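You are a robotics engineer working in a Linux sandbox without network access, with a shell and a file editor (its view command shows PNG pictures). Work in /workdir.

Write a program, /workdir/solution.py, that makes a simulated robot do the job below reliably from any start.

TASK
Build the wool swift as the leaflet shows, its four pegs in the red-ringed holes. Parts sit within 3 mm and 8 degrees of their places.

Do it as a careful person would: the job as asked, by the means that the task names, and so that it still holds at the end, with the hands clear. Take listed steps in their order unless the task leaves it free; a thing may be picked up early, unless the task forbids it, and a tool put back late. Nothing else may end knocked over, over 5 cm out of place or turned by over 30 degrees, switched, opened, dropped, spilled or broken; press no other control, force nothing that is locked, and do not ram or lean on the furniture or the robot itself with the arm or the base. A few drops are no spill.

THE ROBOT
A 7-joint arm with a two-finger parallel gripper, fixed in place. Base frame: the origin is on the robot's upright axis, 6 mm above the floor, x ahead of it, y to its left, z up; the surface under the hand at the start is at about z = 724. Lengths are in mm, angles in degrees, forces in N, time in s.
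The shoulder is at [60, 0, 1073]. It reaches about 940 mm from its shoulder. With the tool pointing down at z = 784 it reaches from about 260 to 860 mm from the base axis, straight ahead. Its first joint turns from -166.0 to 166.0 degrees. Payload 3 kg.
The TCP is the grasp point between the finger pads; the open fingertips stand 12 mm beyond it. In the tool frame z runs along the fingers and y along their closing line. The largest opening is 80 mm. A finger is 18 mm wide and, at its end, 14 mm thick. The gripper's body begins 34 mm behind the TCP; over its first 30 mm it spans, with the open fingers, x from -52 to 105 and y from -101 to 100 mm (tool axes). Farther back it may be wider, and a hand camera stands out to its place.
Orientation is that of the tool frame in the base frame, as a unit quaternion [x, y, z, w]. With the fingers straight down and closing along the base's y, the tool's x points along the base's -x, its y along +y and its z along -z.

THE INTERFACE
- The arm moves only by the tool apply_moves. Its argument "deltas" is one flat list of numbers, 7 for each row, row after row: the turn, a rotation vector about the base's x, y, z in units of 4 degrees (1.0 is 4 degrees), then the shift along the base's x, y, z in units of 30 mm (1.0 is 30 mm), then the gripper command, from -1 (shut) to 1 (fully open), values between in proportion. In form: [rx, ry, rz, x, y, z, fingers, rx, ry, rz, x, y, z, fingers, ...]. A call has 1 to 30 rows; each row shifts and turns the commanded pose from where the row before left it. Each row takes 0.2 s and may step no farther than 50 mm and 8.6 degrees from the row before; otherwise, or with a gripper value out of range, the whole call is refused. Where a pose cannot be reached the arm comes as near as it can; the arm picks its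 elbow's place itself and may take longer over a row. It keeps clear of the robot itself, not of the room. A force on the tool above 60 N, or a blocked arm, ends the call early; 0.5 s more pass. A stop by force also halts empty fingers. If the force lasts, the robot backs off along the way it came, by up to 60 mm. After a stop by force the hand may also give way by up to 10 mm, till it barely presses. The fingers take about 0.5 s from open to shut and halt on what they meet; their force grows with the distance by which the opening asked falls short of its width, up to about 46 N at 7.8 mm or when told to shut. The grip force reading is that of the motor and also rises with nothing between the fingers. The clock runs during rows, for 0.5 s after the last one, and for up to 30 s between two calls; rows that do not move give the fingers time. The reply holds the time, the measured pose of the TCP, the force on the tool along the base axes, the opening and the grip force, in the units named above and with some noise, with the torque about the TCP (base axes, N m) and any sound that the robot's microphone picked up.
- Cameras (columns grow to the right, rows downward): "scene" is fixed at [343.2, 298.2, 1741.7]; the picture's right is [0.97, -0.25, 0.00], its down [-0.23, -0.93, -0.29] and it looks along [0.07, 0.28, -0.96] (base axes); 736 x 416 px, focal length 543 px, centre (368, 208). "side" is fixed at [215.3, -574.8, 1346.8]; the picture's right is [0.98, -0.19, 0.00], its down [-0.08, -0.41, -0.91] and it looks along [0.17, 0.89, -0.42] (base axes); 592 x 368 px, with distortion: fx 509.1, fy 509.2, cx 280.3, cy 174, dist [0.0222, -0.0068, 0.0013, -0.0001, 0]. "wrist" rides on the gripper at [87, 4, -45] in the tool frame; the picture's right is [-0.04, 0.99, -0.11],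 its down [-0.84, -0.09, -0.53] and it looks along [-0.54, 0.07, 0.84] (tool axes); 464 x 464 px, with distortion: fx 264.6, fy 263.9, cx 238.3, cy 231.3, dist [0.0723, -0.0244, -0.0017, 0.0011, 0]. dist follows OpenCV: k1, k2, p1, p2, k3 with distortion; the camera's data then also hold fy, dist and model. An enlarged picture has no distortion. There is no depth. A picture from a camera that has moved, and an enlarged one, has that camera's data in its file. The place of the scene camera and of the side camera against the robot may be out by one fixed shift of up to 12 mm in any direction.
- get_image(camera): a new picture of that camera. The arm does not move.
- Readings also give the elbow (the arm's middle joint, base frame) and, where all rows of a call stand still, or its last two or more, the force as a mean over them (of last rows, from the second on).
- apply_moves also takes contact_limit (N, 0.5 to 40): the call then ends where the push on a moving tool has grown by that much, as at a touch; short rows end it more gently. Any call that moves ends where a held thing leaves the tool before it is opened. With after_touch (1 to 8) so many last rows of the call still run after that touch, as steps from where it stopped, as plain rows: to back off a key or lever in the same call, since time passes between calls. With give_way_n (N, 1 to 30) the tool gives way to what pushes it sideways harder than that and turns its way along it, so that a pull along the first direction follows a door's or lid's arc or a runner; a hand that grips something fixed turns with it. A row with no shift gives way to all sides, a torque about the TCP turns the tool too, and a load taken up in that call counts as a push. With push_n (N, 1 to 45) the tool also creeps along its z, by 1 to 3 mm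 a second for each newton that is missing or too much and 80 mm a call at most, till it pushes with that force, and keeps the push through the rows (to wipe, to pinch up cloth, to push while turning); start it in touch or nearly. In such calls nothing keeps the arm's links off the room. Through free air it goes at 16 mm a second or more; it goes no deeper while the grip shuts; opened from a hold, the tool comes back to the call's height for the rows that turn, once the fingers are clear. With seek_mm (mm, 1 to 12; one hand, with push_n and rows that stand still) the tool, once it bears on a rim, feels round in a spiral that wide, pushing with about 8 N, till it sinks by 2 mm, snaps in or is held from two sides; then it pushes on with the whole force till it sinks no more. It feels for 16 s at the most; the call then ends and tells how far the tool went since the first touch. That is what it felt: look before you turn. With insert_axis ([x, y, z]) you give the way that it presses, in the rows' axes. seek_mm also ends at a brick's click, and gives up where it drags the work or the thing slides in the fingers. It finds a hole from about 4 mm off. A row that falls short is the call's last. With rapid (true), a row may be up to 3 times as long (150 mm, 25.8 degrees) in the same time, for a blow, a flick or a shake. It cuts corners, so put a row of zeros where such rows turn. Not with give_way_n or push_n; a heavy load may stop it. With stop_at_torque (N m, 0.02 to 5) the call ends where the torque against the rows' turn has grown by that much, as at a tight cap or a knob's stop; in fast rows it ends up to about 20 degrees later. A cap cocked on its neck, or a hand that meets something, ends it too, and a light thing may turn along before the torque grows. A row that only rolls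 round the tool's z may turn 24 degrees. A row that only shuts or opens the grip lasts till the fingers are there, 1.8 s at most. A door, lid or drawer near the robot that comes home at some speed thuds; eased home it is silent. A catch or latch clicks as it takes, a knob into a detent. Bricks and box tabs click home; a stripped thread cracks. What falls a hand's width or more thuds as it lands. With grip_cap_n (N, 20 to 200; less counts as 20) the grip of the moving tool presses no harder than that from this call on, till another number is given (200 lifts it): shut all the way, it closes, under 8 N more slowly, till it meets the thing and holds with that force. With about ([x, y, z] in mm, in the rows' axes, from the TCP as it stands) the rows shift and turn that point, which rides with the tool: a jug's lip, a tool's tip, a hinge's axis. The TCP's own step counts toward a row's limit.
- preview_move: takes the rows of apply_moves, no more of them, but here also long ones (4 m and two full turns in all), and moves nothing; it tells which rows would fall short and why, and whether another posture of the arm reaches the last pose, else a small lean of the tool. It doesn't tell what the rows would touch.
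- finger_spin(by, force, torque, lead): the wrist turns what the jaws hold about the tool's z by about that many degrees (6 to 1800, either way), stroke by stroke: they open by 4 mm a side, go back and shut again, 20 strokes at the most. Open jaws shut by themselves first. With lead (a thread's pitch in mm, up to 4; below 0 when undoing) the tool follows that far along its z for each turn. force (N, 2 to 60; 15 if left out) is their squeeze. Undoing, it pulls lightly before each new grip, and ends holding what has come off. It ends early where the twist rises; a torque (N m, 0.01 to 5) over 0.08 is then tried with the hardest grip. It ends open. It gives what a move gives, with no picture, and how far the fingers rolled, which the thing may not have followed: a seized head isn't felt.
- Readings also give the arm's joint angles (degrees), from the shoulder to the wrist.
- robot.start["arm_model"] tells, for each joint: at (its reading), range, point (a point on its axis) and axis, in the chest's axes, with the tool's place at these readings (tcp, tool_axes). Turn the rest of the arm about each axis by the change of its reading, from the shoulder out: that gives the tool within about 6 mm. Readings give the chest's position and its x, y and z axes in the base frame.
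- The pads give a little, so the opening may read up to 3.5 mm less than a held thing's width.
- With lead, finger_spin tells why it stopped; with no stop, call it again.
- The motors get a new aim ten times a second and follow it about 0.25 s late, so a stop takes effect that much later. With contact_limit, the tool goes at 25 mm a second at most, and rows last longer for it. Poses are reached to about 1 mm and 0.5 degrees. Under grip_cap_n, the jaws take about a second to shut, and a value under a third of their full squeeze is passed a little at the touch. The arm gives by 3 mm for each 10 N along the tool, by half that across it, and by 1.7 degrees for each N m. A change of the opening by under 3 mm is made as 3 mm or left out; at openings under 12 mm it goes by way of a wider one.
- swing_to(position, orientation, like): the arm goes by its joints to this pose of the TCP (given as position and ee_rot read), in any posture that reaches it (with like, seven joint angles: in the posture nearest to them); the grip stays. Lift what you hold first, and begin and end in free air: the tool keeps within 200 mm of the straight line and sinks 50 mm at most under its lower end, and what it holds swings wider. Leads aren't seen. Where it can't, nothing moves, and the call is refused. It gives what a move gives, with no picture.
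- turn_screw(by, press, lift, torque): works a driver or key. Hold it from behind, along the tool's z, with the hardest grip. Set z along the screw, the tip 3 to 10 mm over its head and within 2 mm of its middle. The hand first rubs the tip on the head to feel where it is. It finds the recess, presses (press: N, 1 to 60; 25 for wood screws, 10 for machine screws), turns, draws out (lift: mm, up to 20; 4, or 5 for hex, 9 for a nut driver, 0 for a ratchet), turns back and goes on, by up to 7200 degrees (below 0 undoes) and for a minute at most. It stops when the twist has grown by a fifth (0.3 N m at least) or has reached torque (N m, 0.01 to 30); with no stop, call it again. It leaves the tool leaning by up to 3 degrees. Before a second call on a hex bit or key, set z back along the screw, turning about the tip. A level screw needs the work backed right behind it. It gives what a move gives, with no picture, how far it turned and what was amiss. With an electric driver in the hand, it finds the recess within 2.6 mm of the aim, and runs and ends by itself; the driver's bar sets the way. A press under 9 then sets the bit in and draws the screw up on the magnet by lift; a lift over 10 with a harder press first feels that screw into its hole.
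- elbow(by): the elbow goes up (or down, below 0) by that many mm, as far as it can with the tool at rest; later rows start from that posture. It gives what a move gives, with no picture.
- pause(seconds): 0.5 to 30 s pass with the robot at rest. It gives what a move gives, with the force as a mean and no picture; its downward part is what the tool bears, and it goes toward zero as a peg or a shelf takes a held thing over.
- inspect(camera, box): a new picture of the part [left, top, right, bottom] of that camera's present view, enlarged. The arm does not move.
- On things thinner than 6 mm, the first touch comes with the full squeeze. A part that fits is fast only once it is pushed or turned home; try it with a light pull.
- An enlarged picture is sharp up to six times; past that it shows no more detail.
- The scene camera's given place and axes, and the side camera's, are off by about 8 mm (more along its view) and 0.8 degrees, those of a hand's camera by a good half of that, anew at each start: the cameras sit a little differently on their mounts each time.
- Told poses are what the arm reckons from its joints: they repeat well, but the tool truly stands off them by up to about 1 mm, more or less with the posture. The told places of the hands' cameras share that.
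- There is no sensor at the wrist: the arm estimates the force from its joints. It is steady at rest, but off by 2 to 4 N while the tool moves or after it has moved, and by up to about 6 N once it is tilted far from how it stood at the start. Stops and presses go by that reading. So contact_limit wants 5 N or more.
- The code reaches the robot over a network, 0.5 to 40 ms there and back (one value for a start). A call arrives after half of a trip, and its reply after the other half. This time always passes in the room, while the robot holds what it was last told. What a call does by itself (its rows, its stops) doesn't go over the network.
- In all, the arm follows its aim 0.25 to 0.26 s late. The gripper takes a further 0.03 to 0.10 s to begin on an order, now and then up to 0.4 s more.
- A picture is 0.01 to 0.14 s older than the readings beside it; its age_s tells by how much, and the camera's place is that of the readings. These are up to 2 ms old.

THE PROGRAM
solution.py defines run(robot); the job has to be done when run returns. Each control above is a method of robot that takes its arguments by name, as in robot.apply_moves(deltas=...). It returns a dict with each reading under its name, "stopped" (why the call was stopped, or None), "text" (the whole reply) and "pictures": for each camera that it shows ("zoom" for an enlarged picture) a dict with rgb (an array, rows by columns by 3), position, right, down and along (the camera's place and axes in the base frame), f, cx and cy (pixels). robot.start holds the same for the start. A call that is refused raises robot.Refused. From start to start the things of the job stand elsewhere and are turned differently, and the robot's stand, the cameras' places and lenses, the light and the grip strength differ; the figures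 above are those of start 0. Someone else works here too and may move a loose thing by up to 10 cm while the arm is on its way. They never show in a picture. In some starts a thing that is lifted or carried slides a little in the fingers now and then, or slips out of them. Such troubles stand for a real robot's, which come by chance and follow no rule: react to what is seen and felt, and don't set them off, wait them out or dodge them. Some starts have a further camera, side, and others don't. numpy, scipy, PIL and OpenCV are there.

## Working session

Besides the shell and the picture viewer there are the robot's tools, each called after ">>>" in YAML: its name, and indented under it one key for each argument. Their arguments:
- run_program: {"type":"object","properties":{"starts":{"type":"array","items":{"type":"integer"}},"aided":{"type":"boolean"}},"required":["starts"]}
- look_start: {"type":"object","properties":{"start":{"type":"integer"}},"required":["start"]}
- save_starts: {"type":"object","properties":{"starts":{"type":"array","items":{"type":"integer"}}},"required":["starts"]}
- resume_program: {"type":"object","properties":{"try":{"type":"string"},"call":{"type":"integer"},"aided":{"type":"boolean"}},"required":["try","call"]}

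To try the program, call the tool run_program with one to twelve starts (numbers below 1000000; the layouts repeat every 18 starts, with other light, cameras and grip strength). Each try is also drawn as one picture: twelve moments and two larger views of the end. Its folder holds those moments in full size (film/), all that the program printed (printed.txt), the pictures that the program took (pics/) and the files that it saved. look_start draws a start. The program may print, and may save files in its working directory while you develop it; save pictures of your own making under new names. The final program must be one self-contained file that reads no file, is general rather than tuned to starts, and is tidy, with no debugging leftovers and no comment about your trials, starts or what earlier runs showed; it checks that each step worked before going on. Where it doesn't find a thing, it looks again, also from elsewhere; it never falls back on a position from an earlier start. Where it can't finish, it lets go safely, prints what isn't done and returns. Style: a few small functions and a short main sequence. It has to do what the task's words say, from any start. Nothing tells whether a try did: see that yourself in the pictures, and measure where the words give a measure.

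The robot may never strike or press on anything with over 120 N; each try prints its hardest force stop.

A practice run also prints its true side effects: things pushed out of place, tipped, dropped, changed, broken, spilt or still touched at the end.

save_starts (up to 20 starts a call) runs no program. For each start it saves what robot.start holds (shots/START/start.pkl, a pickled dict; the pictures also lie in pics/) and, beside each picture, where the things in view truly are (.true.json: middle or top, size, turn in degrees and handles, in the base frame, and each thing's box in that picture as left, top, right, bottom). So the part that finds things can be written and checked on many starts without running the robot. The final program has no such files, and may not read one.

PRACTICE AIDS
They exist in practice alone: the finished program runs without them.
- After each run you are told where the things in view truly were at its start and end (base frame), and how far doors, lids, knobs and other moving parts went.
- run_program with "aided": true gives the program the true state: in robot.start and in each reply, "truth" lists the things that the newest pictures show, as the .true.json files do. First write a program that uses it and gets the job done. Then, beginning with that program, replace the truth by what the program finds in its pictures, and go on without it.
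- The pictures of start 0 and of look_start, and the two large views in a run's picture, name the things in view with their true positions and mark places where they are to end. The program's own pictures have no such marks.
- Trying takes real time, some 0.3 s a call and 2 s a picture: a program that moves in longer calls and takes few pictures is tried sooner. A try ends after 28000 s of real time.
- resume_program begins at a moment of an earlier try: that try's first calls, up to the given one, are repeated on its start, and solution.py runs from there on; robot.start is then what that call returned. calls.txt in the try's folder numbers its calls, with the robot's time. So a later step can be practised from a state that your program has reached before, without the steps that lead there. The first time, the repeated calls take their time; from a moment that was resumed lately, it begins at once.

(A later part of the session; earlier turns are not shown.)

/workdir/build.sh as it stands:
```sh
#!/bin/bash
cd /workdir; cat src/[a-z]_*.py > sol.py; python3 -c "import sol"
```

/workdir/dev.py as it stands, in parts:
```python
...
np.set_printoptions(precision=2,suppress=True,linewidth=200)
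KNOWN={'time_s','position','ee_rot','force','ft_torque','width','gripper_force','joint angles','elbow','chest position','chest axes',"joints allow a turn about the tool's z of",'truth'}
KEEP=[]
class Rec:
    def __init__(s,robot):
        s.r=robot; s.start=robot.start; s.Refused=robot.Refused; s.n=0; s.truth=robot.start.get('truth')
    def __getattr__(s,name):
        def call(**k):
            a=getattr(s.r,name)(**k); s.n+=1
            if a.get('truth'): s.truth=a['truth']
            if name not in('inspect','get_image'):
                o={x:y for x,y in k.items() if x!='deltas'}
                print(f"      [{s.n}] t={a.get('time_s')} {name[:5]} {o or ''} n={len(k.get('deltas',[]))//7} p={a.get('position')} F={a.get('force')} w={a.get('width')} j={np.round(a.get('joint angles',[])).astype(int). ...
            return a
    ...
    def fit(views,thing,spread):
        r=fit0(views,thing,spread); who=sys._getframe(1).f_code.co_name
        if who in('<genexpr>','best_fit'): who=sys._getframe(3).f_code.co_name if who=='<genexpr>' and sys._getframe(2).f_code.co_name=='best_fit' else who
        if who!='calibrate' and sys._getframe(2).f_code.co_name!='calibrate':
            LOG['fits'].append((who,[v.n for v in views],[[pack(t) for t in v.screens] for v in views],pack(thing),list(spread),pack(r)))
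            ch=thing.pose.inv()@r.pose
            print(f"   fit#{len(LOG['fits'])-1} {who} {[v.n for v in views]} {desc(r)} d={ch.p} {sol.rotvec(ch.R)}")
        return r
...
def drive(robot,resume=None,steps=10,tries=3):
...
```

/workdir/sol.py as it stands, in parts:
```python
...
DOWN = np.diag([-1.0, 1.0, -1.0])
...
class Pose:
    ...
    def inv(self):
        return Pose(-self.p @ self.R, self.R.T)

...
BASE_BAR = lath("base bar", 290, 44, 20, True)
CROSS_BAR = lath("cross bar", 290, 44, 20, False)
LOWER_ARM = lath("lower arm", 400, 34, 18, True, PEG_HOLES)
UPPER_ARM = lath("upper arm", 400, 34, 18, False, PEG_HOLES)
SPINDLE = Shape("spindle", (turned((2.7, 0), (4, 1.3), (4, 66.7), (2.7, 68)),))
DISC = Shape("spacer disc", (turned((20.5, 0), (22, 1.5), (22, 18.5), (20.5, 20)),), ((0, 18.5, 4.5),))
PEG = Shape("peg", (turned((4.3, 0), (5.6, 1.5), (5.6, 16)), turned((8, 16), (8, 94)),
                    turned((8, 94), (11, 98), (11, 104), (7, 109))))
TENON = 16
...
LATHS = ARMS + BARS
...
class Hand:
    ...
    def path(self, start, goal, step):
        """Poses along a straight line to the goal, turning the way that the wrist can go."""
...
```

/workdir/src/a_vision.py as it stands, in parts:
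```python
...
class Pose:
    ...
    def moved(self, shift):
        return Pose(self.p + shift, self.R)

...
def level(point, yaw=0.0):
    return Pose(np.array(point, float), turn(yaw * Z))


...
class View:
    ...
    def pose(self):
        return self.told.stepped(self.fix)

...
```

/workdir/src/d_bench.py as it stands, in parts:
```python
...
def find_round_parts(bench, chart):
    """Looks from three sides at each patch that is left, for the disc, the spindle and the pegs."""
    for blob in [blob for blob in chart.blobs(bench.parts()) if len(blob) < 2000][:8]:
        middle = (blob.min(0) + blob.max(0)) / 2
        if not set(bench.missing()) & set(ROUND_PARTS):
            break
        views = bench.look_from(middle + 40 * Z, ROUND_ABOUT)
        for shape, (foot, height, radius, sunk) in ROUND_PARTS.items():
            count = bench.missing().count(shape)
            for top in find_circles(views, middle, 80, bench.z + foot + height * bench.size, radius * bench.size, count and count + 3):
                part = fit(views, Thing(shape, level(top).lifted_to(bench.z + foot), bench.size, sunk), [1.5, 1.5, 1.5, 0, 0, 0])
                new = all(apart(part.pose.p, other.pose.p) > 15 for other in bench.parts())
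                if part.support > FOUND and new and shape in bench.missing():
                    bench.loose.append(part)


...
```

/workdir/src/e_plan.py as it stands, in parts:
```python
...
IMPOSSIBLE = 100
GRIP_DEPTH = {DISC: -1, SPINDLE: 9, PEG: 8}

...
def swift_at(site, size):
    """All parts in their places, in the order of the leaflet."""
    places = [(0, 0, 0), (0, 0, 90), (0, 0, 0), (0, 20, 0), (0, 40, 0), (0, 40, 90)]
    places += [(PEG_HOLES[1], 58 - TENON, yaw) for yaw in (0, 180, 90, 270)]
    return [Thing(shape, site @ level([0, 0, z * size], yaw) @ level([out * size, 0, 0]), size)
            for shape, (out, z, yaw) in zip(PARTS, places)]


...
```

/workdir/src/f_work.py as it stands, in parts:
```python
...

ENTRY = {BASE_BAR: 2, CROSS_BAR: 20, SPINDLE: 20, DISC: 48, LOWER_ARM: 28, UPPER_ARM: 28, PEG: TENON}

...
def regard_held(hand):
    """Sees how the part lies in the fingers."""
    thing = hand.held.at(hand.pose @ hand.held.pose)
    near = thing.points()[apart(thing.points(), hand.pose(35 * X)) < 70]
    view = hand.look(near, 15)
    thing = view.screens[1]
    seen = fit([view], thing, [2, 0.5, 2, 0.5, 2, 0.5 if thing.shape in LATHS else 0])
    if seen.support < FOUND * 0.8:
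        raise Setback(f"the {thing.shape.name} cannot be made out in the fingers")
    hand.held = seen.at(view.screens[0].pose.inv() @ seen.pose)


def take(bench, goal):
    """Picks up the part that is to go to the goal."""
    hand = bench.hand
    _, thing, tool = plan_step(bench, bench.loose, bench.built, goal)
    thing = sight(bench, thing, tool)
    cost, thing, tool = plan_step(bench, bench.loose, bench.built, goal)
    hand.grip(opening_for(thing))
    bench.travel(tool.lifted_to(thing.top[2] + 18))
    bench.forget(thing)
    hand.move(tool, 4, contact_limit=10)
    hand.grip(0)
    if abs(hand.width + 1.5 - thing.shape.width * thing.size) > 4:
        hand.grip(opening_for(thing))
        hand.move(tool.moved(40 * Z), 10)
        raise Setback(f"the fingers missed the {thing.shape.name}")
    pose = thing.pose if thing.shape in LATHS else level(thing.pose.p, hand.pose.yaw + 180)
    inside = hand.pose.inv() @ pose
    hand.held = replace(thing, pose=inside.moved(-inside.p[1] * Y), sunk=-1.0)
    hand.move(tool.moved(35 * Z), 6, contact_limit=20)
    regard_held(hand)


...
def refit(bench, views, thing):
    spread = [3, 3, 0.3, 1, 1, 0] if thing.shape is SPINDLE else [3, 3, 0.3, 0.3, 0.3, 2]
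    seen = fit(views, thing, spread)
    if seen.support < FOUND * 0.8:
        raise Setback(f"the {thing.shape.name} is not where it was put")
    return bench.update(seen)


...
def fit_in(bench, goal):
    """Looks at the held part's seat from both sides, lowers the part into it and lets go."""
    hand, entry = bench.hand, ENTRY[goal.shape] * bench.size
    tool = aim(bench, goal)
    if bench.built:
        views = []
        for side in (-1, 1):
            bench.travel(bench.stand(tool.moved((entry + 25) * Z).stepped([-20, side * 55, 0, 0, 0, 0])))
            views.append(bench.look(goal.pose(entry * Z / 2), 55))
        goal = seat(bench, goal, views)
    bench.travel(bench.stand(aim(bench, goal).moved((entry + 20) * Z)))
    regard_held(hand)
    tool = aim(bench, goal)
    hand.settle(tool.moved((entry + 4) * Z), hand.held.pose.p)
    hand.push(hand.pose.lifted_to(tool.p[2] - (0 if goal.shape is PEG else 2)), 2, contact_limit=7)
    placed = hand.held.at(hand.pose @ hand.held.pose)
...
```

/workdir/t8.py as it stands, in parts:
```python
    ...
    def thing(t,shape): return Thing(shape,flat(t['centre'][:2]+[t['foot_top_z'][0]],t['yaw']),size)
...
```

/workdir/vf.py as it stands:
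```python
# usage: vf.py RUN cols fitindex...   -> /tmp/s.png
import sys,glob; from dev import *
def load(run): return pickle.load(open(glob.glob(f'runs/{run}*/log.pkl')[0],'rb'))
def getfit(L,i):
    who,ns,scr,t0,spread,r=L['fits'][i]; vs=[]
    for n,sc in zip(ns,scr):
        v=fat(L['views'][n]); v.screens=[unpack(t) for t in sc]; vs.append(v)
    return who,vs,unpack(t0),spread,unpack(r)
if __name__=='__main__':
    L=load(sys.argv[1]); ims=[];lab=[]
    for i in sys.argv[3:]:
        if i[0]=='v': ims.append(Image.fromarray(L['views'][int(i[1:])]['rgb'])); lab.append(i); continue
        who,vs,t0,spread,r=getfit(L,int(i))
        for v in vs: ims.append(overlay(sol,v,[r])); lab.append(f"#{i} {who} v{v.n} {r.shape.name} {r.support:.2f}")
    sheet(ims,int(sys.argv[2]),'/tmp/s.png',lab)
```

```bash
cd /workdir && sed -i "s/o={x:y for x,y in k.items() if x!='deltas'}/o={x:y for x,y in k.items() if x!='deltas'}; a_st=(a['stopped'] or '')[:70]/; s/('STOP '+str(a\['stopped'\])) if a\['stopped'\] else ''/('STOP '+a_st) if a_st else ''/; s/if l.split(':')\[0\] not in KNOWN\]/if l.split(':')[0] not in KNOWN and not (a_st and l.startswith(a_st))]/" dev.py; grep -v 'find_round_parts\|truth' runs/011_start0/printed.txt | cut -c1-175 | sed -n '6,22p;28,31p;52,135p'
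```

```text
      [8] t=10.5 apply  n=8 p=[88.5, 517.9, 1198.4] F=[0.4, 0.7, -0.6] w=80.0 j=[56, -9, 29, 109, 4, 79, -4]  
      [10] t=15.4 apply  n=10 p=[160.5, 540.5, 859.9] F=[0.2, 0.4, -0.2] w=80.0 j=[58, 21, 21, 127, -14, 34, 10]  
      [11] t=16.7 apply  n=2 p=[160.4, 540.4, 859.7] F=[-0.2, 0.1, -0.5] w=19.9 j=[58, 21, 21, 127, -14, 34, 10]  ['mean force: [-0.05, 0.07, -0.23]']
      [12] t=18.1 apply  n=4 p=[159.9, 540.9, 765.9] F=[-0.3, 1.2, 0.1] w=19.9 j=[62, 34, 16, 124, -20, 24, 14]  
      [13] t=21.4 apply {'contact_limit': 6} n=22 p=[160.4, 540.4, 736.2] F=[-0.2, 1.2, 1.1] w=19.9 j=[63, 38, 14, 123, -22, 22, 15] STOP stopped in row 14: the force on the t
      [14] t=22.3 apply  n=2 p=[160.3, 540.3, 739.5] F=[0.0, 0.6, 0.5] w=19.9 j=[63, 38, 14, 123, -22, 22, 15]  
      [15] t=25.0 apply {'contact_limit': 6} n=15 p=[160.3, 540.3, 735.9] F=[0.2, -0.4, 0.4] w=19.9 j=[63, 38, 14, 123, -22, 22, 15] STOP stopped in row 11: the force on the t
      [16] t=25.9 apply  n=2 p=[160.3, 540.0, 739.9] F=[0.7, 0.8, -0.4] w=19.9 j=[63, 38, 14, 123, -22, 22, 15]  
      [17] t=27.1 apply  n=3 p=[159.4, 540.2, 799.8] F=[-0.3, 0.3, 0.6] w=19.9 j=[60, 29, 18, 126, -19, 28, 14]  
      [18] t=28.4 apply  n=2 p=[159.4, 540.2, 799.7] F=[-0.4, 0.3, 0.4] w=79.8 j=[60, 29, 18, 126, -19, 28, 13]  ['mean force: [-0.37, 0.32, 0.43]']
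      [19] t=30.1 apply  n=6 p=[196.9, 640.3, 946.1] F=[0.6, 0.7, -0.2] w=79.8 j=[58, 28, 22, 102, -12, 53, 7]  
      [21] t=33.1 apply  n=12 p=[197.6, 640.7, 866.2] F=[-0.6, 0.2, 0.3] w=79.8 j=[71, 33, 7, 103, -5, 44, 84]  
      [23] t=36.0 apply  n=12 p=[274.6, 623.0, 865.0] F=[-0.6, -0.7, 0.2] w=79.8 j=[52, 36, 21, 102, -17, 46, 3]  
      [25] t=37.7 apply  n=5 p=[117.6, 656.6, 864.8] F=[0.9, -0.6, 0.7] w=79.8 j=[65, 36, 23, 102, -18, 46, 18]  
      [27] t=39.1 apply  n=4 p=[213.9, 717.3, 865.3] F=[-0.6, 0.0, 0.6] w=79.8 j=[63, 49, 20, 79, -18, 56, 9]  
      [29] t=42.5 apply  n=14 p=[196.6, 641.2, 865.4] F=[0.7, 0.0, 0.3] w=79.8 j=[44, 41, 38, 101, -32, 49, -71]  
      [31] t=43.6 apply  n=3 p=[157.4, 648.2, 805.2] F=[-0.2, 0.9, 0.5] w=79.8 j=[50, 47, 34, 100, -36, 45, -65]  
      [37] t=51.9 apply  n=2 p=[174.0, 584.4, 875.9] F=[0.0, 0.7, -0.4] w=79.8 j=[27, 39, 55, 115, -43, 49, -141]  
      [38] t=55.4 apply  n=15 p=[179.3, 765.9, 1001.0] F=[-0.5, 0.2, 0.5] w=79.8 j=[65, 54, 33, 51, -27, 81, -54]  
      [40] t=57.0 apply  n=5 p=[165.7, 783.1, 880.0] F=[-1.6, 0.1, 0.6] w=79.8 j=[67, 64, 31, 51, -29, 70, -53]  
   fit#2 find_laths [39, 41] lower arm p=[187.56 816.78 723.68] yaw=56.0 tilt=0.0 sup=0.77 d=[-2.89 -1.48 -0.22] [0.   0.   0.99]
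      [64] t=88.2 apply  n=9 p=[615.6, 299.9, 932.0] F=[0.7, -0.6, -0.1] w=79.8 j=[10, 24, 19, 108, -11, 49, -51]  
SITE [377.41 529.71 723.45] 121.37805164018407 2.4748626952118173 12.924049615859985
== call 65: step 1 cross bar
      [66] t=104.8 apply  n=10 p=[314.2, 402.5, 847.7] F=[0.0, 1.1, 0.7] w=79.8 j=[21, 15, 34, 142, -18, 27, -64]  
   fit#35 sight [67] cross bar p=[353.9  363.07 723.61] yaw=134.7 tilt=0.0 sup=0.99 d=[0.24 0.23 0.09] [0.   0.   0.01]
      [68] t=106.0 apply  n=2 p=[314.6, 403.0, 847.8] F=[-0.7, -0.2, -0.4] w=55.9 j=[21, 15, 34, 142, -18, 27, -64]  ['mean force: [-0.46, 0.25, -0.27]']
      [69] t=107.3 apply  n=4 p=[314.5, 402.6, 760.9] F=[0.6, 0.1, 1.0] w=55.9 j=[31, 29, 21, 138, -34, 18, -52]  
      [70] t=109.2 apply {'contact_limit': 10} n=7 p=[314.7, 403.0, 739.1] F=[-0.3, 0.2, 1.0] w=55.9 j=[34, 32, 18, 136, -37, 16, -50]  
      [71] t=110.3 apply  n=2 p=[314.6, 402.8, 739.0] F=[-1.6, -0.5, 1.6] w=43.0 j=[33, 32, 18, 136, -37, 16, -50]  ['mean force: [-0.67, 0.13, 1.18]']
      [72] t=112.4 apply {'contact_limit': 20} n=7 p=[314.2, 403.1, 773.9] F=[-0.6, 0.8, -2.1] w=43.0 j=[29, 27, 23, 138, -33, 20, -53]  
   fit#36 regard_held [73] cross bar p=[354.14 363.2  758.81] yaw=135.1 tilt=0.4 sup=0.97 d=[ 0.05 -0.29  0.  ] [-0.13 -0.05 -0.16]
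      [74] t=116.1 apply  n=15 p=[471.5, 522.1, 783.6] F=[-1.1, 0.7, -1.2] w=43.0 j=[48, 44, 4, 99, -5, 37, 23]  
      [76] t=117.9 apply  n=6 p=[413.5, 616.2, 784.0] F=[0.2, -0.4, -1.9] w=43.0 j=[56, 51, 5, 86, -5, 44, 32]  
   fit#37 refit [75, 77] base bar p=[377.3  529.64 723.88] yaw=121.3 tilt=0.2 sup=0.97 d=[0.   0.13 0.43] [ 0.15  0.13 -0.03]
      [78] t=119.3 apply  n=4 p=[425.3, 559.1, 779.3] F=[0.6, -0.1, -1.3] w=43.0 j=[53, 45, 4, 98, -5, 38, 30]  
   fit#38 regard_held [79] cross bar p=[377.09 530.4  764.3 ] yaw=30.8 tilt=0.3 sup=0.90 d=[-0.07 -0.02  0.04] [ 0.36  0.03 -0.  ]
      [80] t=120.5 apply  n=3 p=[424.9, 558.1, 762.4] F=[0.3, 0.9, -1.5] w=43.0 j=[53, 47, 4, 97, -6, 36, 29]  
      [81] t=121.4 apply  n=2 p=[424.4, 559.6, 763.1] F=[1.2, 0.2, -1.8] w=43.0 j=[53, 47, 4, 97, -6, 36, 29]  
      [82] t=122.3 apply  n=2 p=[425.1, 558.1, 762.3] F=[1.1, 0.3, -1.8] w=43.0 j=[53, 47, 4, 97, -6, 36, 29]  
      [83] t=123.2 apply  n=2 p=[425.3, 559.3, 762.9] F=[0.6, 0.6, -1.5] w=43.0 j=[53, 47, 4, 97, -6, 36, 29]  
      [84] t=124.2 apply  n=2 p=[424.4, 558.8, 763.3] F=[-0.1, 0.0, -2.3] w=43.0 j=[53, 46, 4, 97, -6, 36, 29]  
      [85] t=125.1 apply  n=2 p=[424.4, 558.8, 763.3] F=[0.1, 0.2, -2.2] w=43.0 j=[53, 46, 4, 97, -6, 36, 29]  
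      [86] t=128.6 apply {'contact_limit': 7} n=15 p=[425.3, 559.5, 738.7] F=[1.4, 1.1, 2.9] w=43.0 j=[53, 50, 4, 96, -6, 35, 29]  
      [87] t=130.2 apply  n=2 p=[425.3, 559.4, 738.7] F=[0.2, 1.2, 0.8] w=56.1 j=[53, 50, 4, 96, -6, 35, 29]  ['mean force: [0.06, 1.14, 0.88]']
      [88] t=132.1 apply  n=7 p=[425.2, 559.0, 766.2] F=[0.4, 1.0, -0.3] w=56.1 j=[53, 46, 4, 97, -6, 37, 29]  
      [89] t=133.2 apply  n=2 p=[425.2, 559.0, 766.2] F=[0.5, 0.9, -0.2] w=80.0 j=[53, 46, 4, 97, -6, 37, 29]  ['mean force: [0.52, 0.89, -0.18]']
      [90] t=134.3 apply  n=3 p=[451.0, 515.8, 820.0] F=[0.4, 0.2, 0.0] w=80.0 j=[49, 37, 4, 104, -5, 39, 25]  
      [92] t=135.9 apply  n=4 p=[398.5, 602.1, 817.9] F=[0.4, -0.5, 0.5] w=80.0 j=[56, 44, 5, 93, -6, 44, 33]  
   fit#39 fit_in [91, 93] cross bar p=[377.49 530.33 723.69] yaw=31.3 tilt=0.3 sup=0.99 d=[-0.1   0.18 -0.21] [ 0.34  0.02 -0.07]
== call 93: step 2 spindle
      [94] t=139.2 apply  n=12 p=[631.8, 270.6, 844.7] F=[1.4, -0.4, -0.1] w=80.0 j=[20, 32, 5, 109, -4, 39, -17]  
   fit#40 sight [95] spindle p=[633.27 271.44 726.79] yaw=0.0 tilt=0.0 sup=0.62 d=[1.13 0.22 0.  ] [0. 0. 0.]
      [96] t=140.6 apply  n=2 p=[631.8, 270.4, 844.6] F=[1.3, -0.3, 0.0] w=21.0 j=[20, 32, 5, 109, -4, 39, -17]  ['mean force: [1.49, -0.31, -0.15]']
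      [97] t=141.5 apply  n=2 p=[633.2, 271.7, 811.4] F=[-0.5, 0.8, 0.7] w=21.0 j=[21, 36, 5, 107, -5, 37, -16]  
      [98] t=143.6 apply {'contact_limit': 10} n=8 p=[633.4, 272.1, 785.1] F=[-0.3, 0.8, -0.6] w=21.0 j=[21, 39, 4, 107, -5, 33, -16]  
      [99] t=144.8 apply  n=2 p=[633.4, 272.1, 785.2] F=[-0.8, 0.5, 0.2] w=7.8 j=[21, 39, 4, 107, -5, 33, -16]  ['mean force: [-0.75, 0.47, -0.13]']
      [100] t=146.8 apply {'contact_limit': 20} n=7 p=[633.3, 271.2, 819.4] F=[-0.1, -0.4, 0.1] w=7.8 j=[20, 35, 5, 108, -5, 37, -17]  
   fit#41 regard_held [101] spindle p=[632.13 270.19 762.03] yaw=44.8 tilt=0.9 sup=0.71 d=[-0.69 -0.03  0.95] [-0.07  0.61  0.  ]
      [102] t=147.9 apply  n=2 p=[633.1, 271.0, 829.1] F=[0.3, 0.6, -1.3] w=7.8 j=[20, 34, 5, 108, -4, 38, -17]  
      [103] t=151.4 apply  n=15 p=[436.0, 537.6, 826.7] F=[0.5, 1.1, 0.7] w=7.8 j=[42, 38, 14, 103, -13, 39, -14]  
      [105] t=153.2 apply  n=6 p=[329.0, 562.1, 825.9] F=[0.8, 1.5, 0.1] w=7.8 j=[50, 34, 15, 111, -14, 36, -3]  
   fit#42 refit [104, 106] cross bar p=[377.33 530.38 723.18] yaw=31.3 tilt=0.2 sup=0.98 d=[-0.21  0.31 -0.72] [-0.16  0.12 -0.09]
      [107] t=154.7 apply  n=4 p=[376.9, 530.9, 820.9] F=[1.0, 1.1, -0.4] w=7.8 j=[45, 34, 14, 112, -14, 35, -8]  
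   fit#43 regard_held [108] spindle p=[376.58 529.19 764.34] yaw=76.2 tilt=1.7 sup=0.95 d=[-0.87 -0.06  1.26] [-0.13 -2.08 -0.  ]
      [109] t=155.9 apply  n=3 p=[377.7, 534.3, 804.0] F=[0.2, 1.0, -0.1] w=7.8 j=[46, 37, 14, 110, -14, 36, -8]  
      [110] t=156.8 apply  n=2 p=[378.4, 533.3, 804.1] F=[-0.1, 1.3, -0.8] w=7.8 j=[46, 36, 14, 110, -14, 36, -8]  
      [111] t=157.7 apply  n=2 p=[377.6, 533.6, 804.1] F=[0.4, 1.2, -0.5] w=7.8 j=[46, 36, 14, 110, -14, 36, -8]  
      [112] t=160.9 apply {'contact_limit': 7} n=15 p=[377.9, 534.2, 784.0] F=[0.6, -0.4, 0.7] w=7.8 j=[46, 39, 13, 109, -15, 34, -7] STOP stopped in row 13: the force on the 
      [113] t=163.1 apply  n=8 p=[377.6, 533.6, 814.9] F=[0.7, 0.5, 0.7] w=7.8 j=[46, 35, 14, 110, -14, 37, -8]  
SETBACK the spindle did not go in
== call 113: step 2 spindle
      [114] t=164.4 apply  n=4 p=[436.5, 539.7, 824.1] F=[-0.3, -0.3, 0.7] w=7.8 j=[43, 39, 14, 100, -14, 43, -13]  
      [116] t=166.2 apply  n=6 p=[328.8, 565.3, 824.0] F=[-0.2, 0.5, -0.1] w=7.8 j=[50, 35, 16, 109, -14, 39, -3]  
   fit#44 refit [115, 117] cross bar p=[377.34 530.76 723.37] yaw=31.3 tilt=0.2 sup=0.99 d=[0.2  0.32 0.19] [ 0.03  0.05 -0.03]
      [118] t=167.6 apply  n=4 p=[378.2, 533.8, 819.4] F=[-0.6, 1.1, 0.1] w=7.8 j=[45, 35, 14, 110, -14, 38, -8]  
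   fit#45 regard_held [119] spindle p=[377.4  529.75 763.49] yaw=76.2 tilt=0.2 sup=0.94 d=[-0.32 -0.    0.29] [-0.03 -0.32 -0.  ]
      [120] t=168.8 apply  n=3 p=[378.3, 535.8, 803.4] F=[0.2, 0.3, 1.0] w=7.8 j=[46, 37, 14, 109, -15, 37, -7]  
      [121] t=169.8 apply  n=2 p=[378.3, 534.7, 803.6] F=[-0.1, 0.7, 0.5] w=7.8 j=[46, 37, 14, 109, -15, 37, -7]  
      [122] t=172.8 apply {'contact_limit': 7} n=14 p=[378.5, 534.7, 783.9] F=[0.7, 0.2, 0.7] w=7.8 j=[46, 39, 13, 108, -16, 35, -7] STOP stopped in row 13: the force on the t
      [123] t=175.0 apply  n=8 p=[377.5, 534.9, 813.9] F=[-0.6, -0.3, -1.4] w=7.8 j=[45, 36, 14, 109, -15, 38, -7]  
SETBACK the spindle did not go in
== call 123: step 2 spindle
      [124] t=176.3 apply  n=4 p=[436.9, 539.3, 823.5] F=[0.1, 0.0, -0.6] w=7.8 j=[42, 40, 14, 100, -14, 44, -13]  
      [126] t=178.1 apply  n=6 p=[329.6, 566.8, 824.5] F=[-0.2, 0.1, 0.8] w=7.8 j=[50, 36, 16, 108, -15, 40, -2]  
   fit#46 refit [125, 127] cross bar p=[377.11 530.85 723.63] yaw=31.3 tilt=0.2 sup=0.99 d=[-0.15  0.19  0.26] [ 0.1  -0.01  0.  ]
      [128] t=179.6 apply  n=4 p=[377.8, 535.1, 819.2] F=[-0.1, 0.2, -0.3] w=7.8 j=[45, 35, 15, 109, -15, 38, -7]  
   fit#47 regard_held [129] spindle p=[376.89 531.01 763.68] yaw=76.2 tilt=0.4 sup=0.96 d=[-0.25  0.    0.22] [-0.  -0.2 -0. ]
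      [130] t=180.8 apply  n=3 p=[377.5, 535.7, 803.3] F=[0.3, 1.4, 0.1] w=7.8 j=[45, 37, 14, 108, -15, 38, -7]  
      [131] t=181.7 apply  n=2 p=[378.6, 535.6, 803.3] F=[0.1, 1.3, -0.1] w=7.8 j=[45, 37, 14, 108, -15, 38, -7]  
      [132] t=182.6 apply  n=2 p=[378.6, 535.6, 803.3] F=[-0.1, 1.1, -0.4] w=7.8 j=[45, 37, 14, 108, -15, 38, -7]  
      [133] t=183.5 apply  n=2 p=[377.4, 534.8, 802.0] F=[0.2, 1.6, 0.2] w=7.8 j=[45, 37, 14, 109, -15, 38, -7]  
      [134] t=184.4 apply  n=2 p=[377.6, 535.7, 803.2] F=[1.2, 1.4, 0.0] w=7.8 j=[45, 37, 14, 108, -15, 38, -7]  
      [135] t=185.4 apply  n=2 p=[378.4, 535.3, 803.0] F=[0.3, 0.9, 0.5] w=7.8 j=[45, 37, 14, 108, -15, 38, -7]  
      [136] t=188.5 apply {'contact_limit': 7} n=14 p=[378.6, 535.5, 783.9] F=[0.2, 1.4, 1.0] w=7.8 j=[46, 40, 14, 108, -16, 36, -6] STOP stopped in row 13: the force on the t
      [137] t=190.6 apply  n=8 p=[378.2, 534.9, 813.7] F=[0.1, 0.4, -1.4] w=7.8 j=[45, 36, 15, 109, -15, 39, -7]  
SETBACK the spindle did not go in
END built 2 cpu 23.64667267
```

```bash
cd /workdir && head -c 1200 runs/011_start0/calls.txt; echo; ls runs/011_start0; python3 vf.py 011_start0 4 37 38 40 41 43 46; cp /tmp/s.png /tmp/p.png
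```

```text
1 0.9 s apply_moves
2 2.7 s apply_moves
3 2.7 s inspect
4 4.8 s apply_moves
5 4.8 s inspect
6 8.2 s apply_moves
7 8.2 s inspect
8 10.5 s apply_moves
9 10.5 s inspect
10 15.4 s apply_moves
11 16.7 s apply_moves
12 18.1 s apply_moves
13 21.4 s apply_moves
14 22.3 s apply_moves
15 25.0 s apply_moves
16 25.9 s apply_moves
17 27.1 s apply_moves
18 28.4 s apply_moves
19 30.1 s apply_moves
20 30.1 s inspect
21 33.1 s apply_moves
22 33.1 s inspect
23 36.0 s apply_moves
24 36.0 s inspect
25 37.7 s apply_moves
26 37.8 s inspect
27 39.1 s apply_moves
28 39.1 s inspect
29 42.5 s apply_moves
30 42.5 s inspect
31 43.6 s apply_moves
32 43.6 s inspect
33 46.6 s apply_moves
34 46.6 s inspect
35 47.8 s apply_moves
36 47.8 s inspect
37 51.9 s apply_moves
38 55.4 s apply_moves
39 55.4 s inspect
40 57.0 s apply_moves
41 57.0 s inspect
42 59.1 s apply_moves
43 59.1 s inspect
44 60.6 s apply_moves
45 60.7 s inspect
46 64.6 s apply_moves
47 64.6 s inspect
48 66.3 s apply_moves
49 66.3 s inspect
50 68.3 s apply_moves
51 68.4 s inspect
52 69.9 s apply_moves
53 69.9 s inspect
54 73.0 s apply_moves
55 73.0 s inspect
56 75.5 s apply_moves
57 75.5 s inspect
58 78.1 s apply_moves
59 78.1 s inspect
60 83.3 s appl
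calls.txt
film
film.png
log.pkl
pics
plan.png
printed.txt
solution.py
```

View /tmp/p.png

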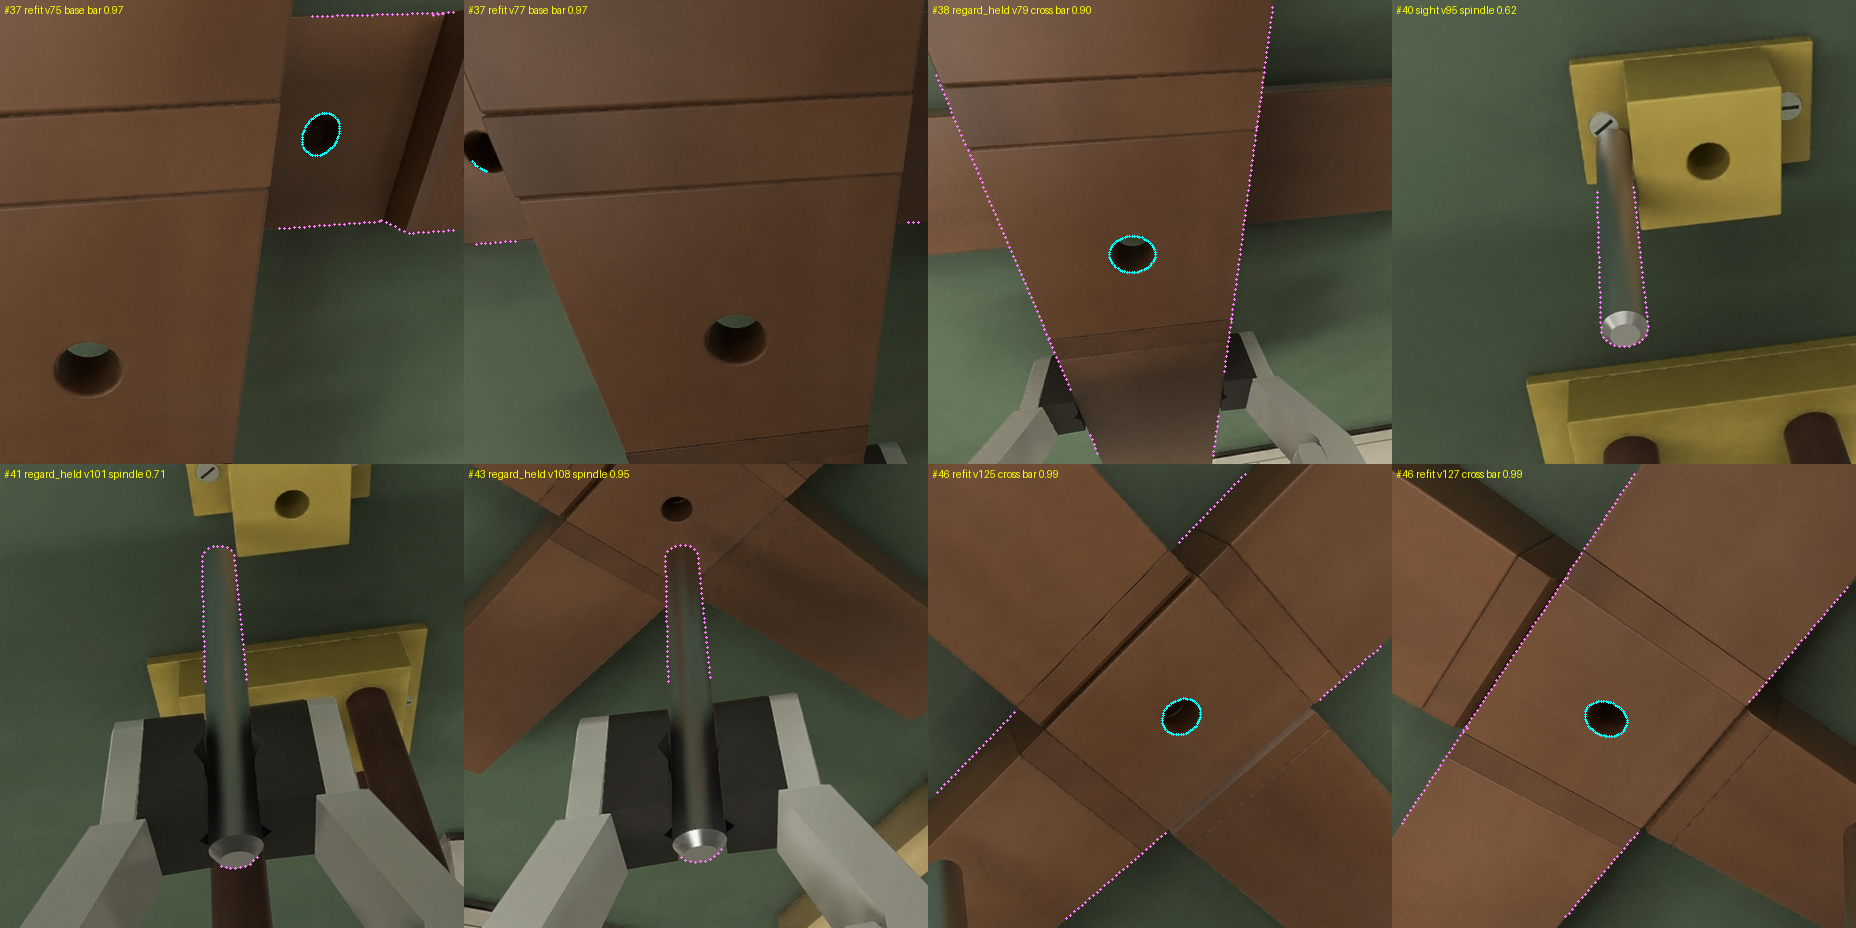

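```bash
cd /workdir && python3 - <<'EOF'
p='src/f_work.py'; s=open(p).read()
s=s.replace('''    seen = fit([view], thing, [2, 0.5, 2, 0.5, 2, 0.5 if thing.shape in LATHS else 0])
''','''    seen = fit([view], thing, [2, 0.5, 2, 0.5, 2, 0.5] if thing.shape in LATHS else [0.05, 0.2, 2, 0.1, 0.05, 0])
    fit([view], thing, [2, 0.5, 2, 0.5, 2, 0])
''')
s=s.replace("inside.moved(-inside.p[1] * Y)","inside.moved(-inside.p[1] * Y) if thing.shape in LATHS else Pose(inside.p[2] * Z, DOWN)")
s=s.replace('''    pose = thing.pose if thing.shape in LATHS else level(thing.pose.p, hand.pose.yaw + 180)
    inside = hand.pose.inv() @ pose
''','''    inside = hand.pose.inv() @ thing.pose
''')
s=s.replace("spread = [3, 3, 0.3, 1, 1, 0] if","spread = [3, 3, 0, 0, 0, 0] if").replace("[-20, side * 55, 0, 0, 0, 0]","[-20, side * 65, 0, 0, 0, 0]").replace("(entry + 25)","(entry + 16)")
s=s.replace("ENTRY = {BASE_BAR: 2, CROSS_BAR: 20, SPINDLE: 20, DISC: 48, LOWER_ARM: 28, UPPER_ARM: 28, PEG: TENON}","ENTRY = {BASE_BAR: 2, CROSS_BAR: 20, SPINDLE: 17, DISC: 51, LOWER_ARM: 31, UPPER_ARM: 31, PEG: TENON}")
open(p,'w').write(s)
p='src/e_plan.py'; s=open(p).read()
s=s.replace("(0, 0, 90), (0, 0, 0), (0, 20, 0)","(0, 0, 90), (0, 3, 0), (0, 20, 0)").replace("DISC: -1,","DISC: -3,")
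open(p,'w').write(s)
p='src/d_bench.py'; s=open(p).read()
s=s.replace("[1.5, 1.5, 1.5, 0, 0, 0]","[1.5, 1.5, 0, 0, 0, 0]")
open(p,'w').write(s)
p='dev.py'; s=open(p).read()
s=s.replace("s.truth=robot.start.get('truth')","s.truth=robot.start.get('truth'); s.cmd=np.array(robot.start['position'])")
s=s.replace("            if name not in(","""            if name=='apply_moves':
                s.cmd=s.cmd+np.reshape(k['deltas'],(-1,7))[:,3:6].sum(0)*30
                if a['stopped']: s.cmd=np.array(a['position'])
            if name not in(""")
s=s.replace("F={a.get('force')}","e={np.round(a['position']-s.cmd,1)} F={a.get('force')}")
s=s.replace("'truth'}","'truth','mean force'}")
open(p,'w').write(s)
EOF
./build.sh; cat > solution.py <<'EOF'
import sys; sys.path.insert(0,'/workdir')
from dev import *
def run(robot): drive(robot,('011_start0',93))
EOF
```

```text
(no output)
```

>>> resume_program:
  try: "011_start0"
  call: 93
  aided: true

```text
start 0: the program crashed; ended at 136 s after 0 calls; force stops 0; side effects: none; picture: runs/012_start0/film.png
truly, at the start (base frame, mm): swift base bar middle [377.0, 530.0, 734.0], turned 121.0 degrees; swift cross bar middle [354.0, 363.0, 734.0], turned 135.0 degrees; steel spindle middle [632.0, 271.0, 762.0], turned -40.0 degrees; swift spacer disc middle [553.0, 228.0, 734.0], turned -149.0 degrees; swift arm middle [284.0, 745.0, 733.0], turned 49.0 degrees; swift arm middle [188.0, 817.0, 733.0], turned 56.0 degrees; swift peg middle [663.0, 369.0, 782.0], turned -44.0 degrees; swift peg middle [700.0, 333.0, 782.0], turned -44.0 degrees; swift peg middle [700.0, 408.0, 782.0], turned -44.0 degrees; swift peg middle [737.0, 372.0, 782.0], turned -44.0 degrees
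truly, at the end (base frame, mm): swift base bar middle [378.0, 530.0, 734.0], turned 121.0 degrees; swift cross bar middle [377.0, 531.0, 734.0], turned 31.0 degrees; steel spindle middle [632.0, 271.0, 762.0], turned -40.0 degrees; swift spacer disc middle [553.0, 228.0, 734.0], turned -149.0 degrees; swift arm middle [284.0, 745.0, 733.0], turned 49.0 degrees; swift arm middle [188.0, 817.0, 733.0], turned 56.0 degrees; swift peg middle [663.0, 369.0, 782.0], turned -44.0 degrees; swift peg middle [700.0, 333.0, 782.0], turned -44.0 degrees; swift peg middle [700.0, 408.0, 782.0], turned -44.0 degrees; swift peg middle [737.0, 372.0, 782.0], turned -44.0 degrees; wool swift leaflet middle [693.0, 746.0, 856.0], turned -56.0 degrees
Traceback (most recent call last):
  File "solution.py", line 2, in <module>
    from dev import *
  File "/workdir/dev.py", line 70
    LOG['start']={k:v for k,v in rec.start.items() if k!='truth','mean force'} if not resume else L['start']
                                                                ^
SyntaxError: invalid syntax
```

```bash
cd /workdir && sed -i "s/if k!='truth','mean force'}/if k!='truth'}/" dev.py && python3 -c "import dev"
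```

```text
(no output)
```

>>> resume_program:
  try: "011_start0"
  call: 93
  aided: true

```text
start 0: the program ran to its end; ended at 420 s after 225 calls; force stops 0; side effects: none; picture: runs/013_start0/film.png
truly, at the start (base frame, mm): swift base bar middle [377.0, 530.0, 734.0], turned 121.0 degrees; swift cross bar middle [354.0, 363.0, 734.0], turned 135.0 degrees; steel spindle middle [632.0, 271.0, 762.0], turned -40.0 degrees; swift spacer disc middle [553.0, 228.0, 734.0], turned -149.0 degrees; swift arm middle [284.0, 745.0, 733.0], turned 49.0 degrees; swift arm middle [188.0, 817.0, 733.0], turned 56.0 degrees; swift peg middle [663.0, 369.0, 782.0], turned -44.0 degrees; swift peg middle [700.0, 333.0, 782.0], turned -44.0 degrees; swift peg middle [700.0, 408.0, 782.0], turned -44.0 degrees; swift peg middle [737.0, 372.0, 782.0], turned -44.0 degrees
truly, at the end (base frame, mm): swift base bar middle [377.0, 528.0, 734.0], turned 121.0 degrees; swift cross bar middle [377.0, 528.0, 734.0], turned 31.0 degrees; steel spindle middle [376.0, 529.0, 761.0], turned -3.0 degrees; swift spacer disc middle [376.0, 529.0, 754.0], turned -117.0 degrees; swift arm middle [375.0, 529.0, 772.0], turned -59.0 degrees; swift arm middle [376.0, 529.0, 772.0], turned -149.0 degrees; swift peg middle [447.0, 411.0, 819.0], turned -28.0 degrees; swift peg middle [304.0, 647.0, 819.0], turned 47.0 degrees; swift peg middle [258.0, 457.0, 819.0], turned -90.0 degrees; swift peg middle [493.0, 600.0, 819.0], turned -24.0 degrees; wool swift leaflet middle [693.0, 746.0, 856.0], turned -56.0 degrees
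[494.51 598.86 800.97] yaw=76.4 tilt=0.7 sup=0.94 d=[-0.01 -0.15 -0.01] [-0.13  0.    0.  ]
   fit#57 regard_held [304] peg p=[494.5  598.54 800.96] yaw=76.4 tilt=0.5 sup=0.92 d=[-0.33 -0.22 -0.02] [-0.18  0.21 -0.  ]
      [305] t=406.3 apply  n=3 p=[494.0, 599.7, 883.5] e=[-1.7  2.7  6.1] F=[-0.7, 0.8, 0.8] w=20.2 j=[47, 47, 10, 77, -7, 57, -18]  
      [306] t=407.2 apply  n=2 p=[494.0, 599.7, 883.7] e=[-1.9  3.3  6.1] F=[-0.5, 0.7, 0.9] w=20.2 j=[47, 47, 10, 77, -7, 57, -18]  
      [307] t=408.1 apply  n=2 p=[495.2, 598.6, 883.9] e=[-0.8  2.8  6.2] F=[0.2, 1.4, 0.3] w=20.2 j=[47, 47, 10, 77, -7, 57, -19]  
      [308] t=409.0 apply  n=2 p=[493.8, 598.8, 883.7] e=[-1.5  2.9  6.1] F=[0.2, 0.7, 0.0] w=20.2 j=[47, 46, 10, 77, -7, 57, -18]  
      [309] t=409.9 apply  n=2 p=[493.8, 598.7, 883.6] e=[-1.8  2.7  5.9] F=[0.1, 0.8, 0.2] w=20.2 j=[47, 46, 10, 77, -7, 57, -18]  
      [310] t=410.9 apply  n=2 p=[493.8, 598.7, 883.6] e=[-2.1  2.7  5.8] F=[0.1, 0.7, 0.3] w=20.2 j=[47, 46, 10, 77, -7, 57, -18]  
      [311] t=413.6 apply {'contact_limit': 7} n=11 p=[494.9, 598.7, 864.2] e=[-1.   2.7  5.9] F=[0.1, 1.8, 2.1] w=20.2 j=[47, 48, 10, 77, -8, 55, -18]  
      [312] t=414.7 apply  n=2 p=[494.7, 598.7, 864.0] e=[-1.2  2.7  5.7] F=[-0.5, 0.4, 0.2] w=35.3 j=[47, 48, 10, 77, -8, 55, -18]  
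      [313] t=416.6 apply  n=7 p=[494.8, 598.7, 894.1] e=[-1.1  2.7  5.8] F=[-0.8, 0.4, -0.8] w=35.3 j=[46, 46, 10, 77, -7, 58, -18]  
      [314] t=418.0 apply  n=2 p=[494.8, 598.7, 894.1] e=[-1.1  2.7  5.8] F=[-0.6, 0.4, -0.7] w=79.6 j=[46, 46, 10, 77, -7, 58, -18]  
      [315] t=419.1 apply  n=3 p=[542.8, 587.0, 943.8] e=[-1.2  2.5  6.4] F=[-0.3, 0.8, 0.3] w=79.6 j=[44, 47, 10, 67, -7, 66, -23]  
      [317] t=420.4 apply  n=4 p=[445.4, 611.3, 944.8] e=[-1.6  2.9  6.2] F=[0.6, 1.4, 1.1] w=79.6 j=[48, 39, 12, 82, -7, 60, -15]  
   fit#58 fit_in [316, 318] peg p=[493.08 599.63 765.49] yaw=75.9 tilt=0.1 sup=0.98 d=[-0.73  1.29  0.4 ] [0.05 0.02 0.  ]
   truth [('base bar', [377.0, 528.0, 734.0], 121.0, 0), ('cross bar', [377.0, 528.0, 734.0], 31.0, 0), ('spindle', [376.0, 529.0, 761.0], -3.0, 1), ('spacer disc', [376.0, 529.0, 754.0], -117.0, 0), ('arm', [375.0, 529.0, 772.0], -59.0, 0), ('arm', [376.0, 529.0, 772.0], -149.0, 180), ('peg', [447.0, 411.0, 819.0], -28.0, 0), ('peg', [304.0, 647.0, 819.0], 47.0, 0), ('peg', [258.0, 457.0, 819.0], -90.0, 0), ('peg', [493.0, 600.0, 819.0], -24.0, 0), ('wift leaflet', [693.0, 746.0, 856.0], -56.0, 0)]
END built 10 cpu 8.039139354
```

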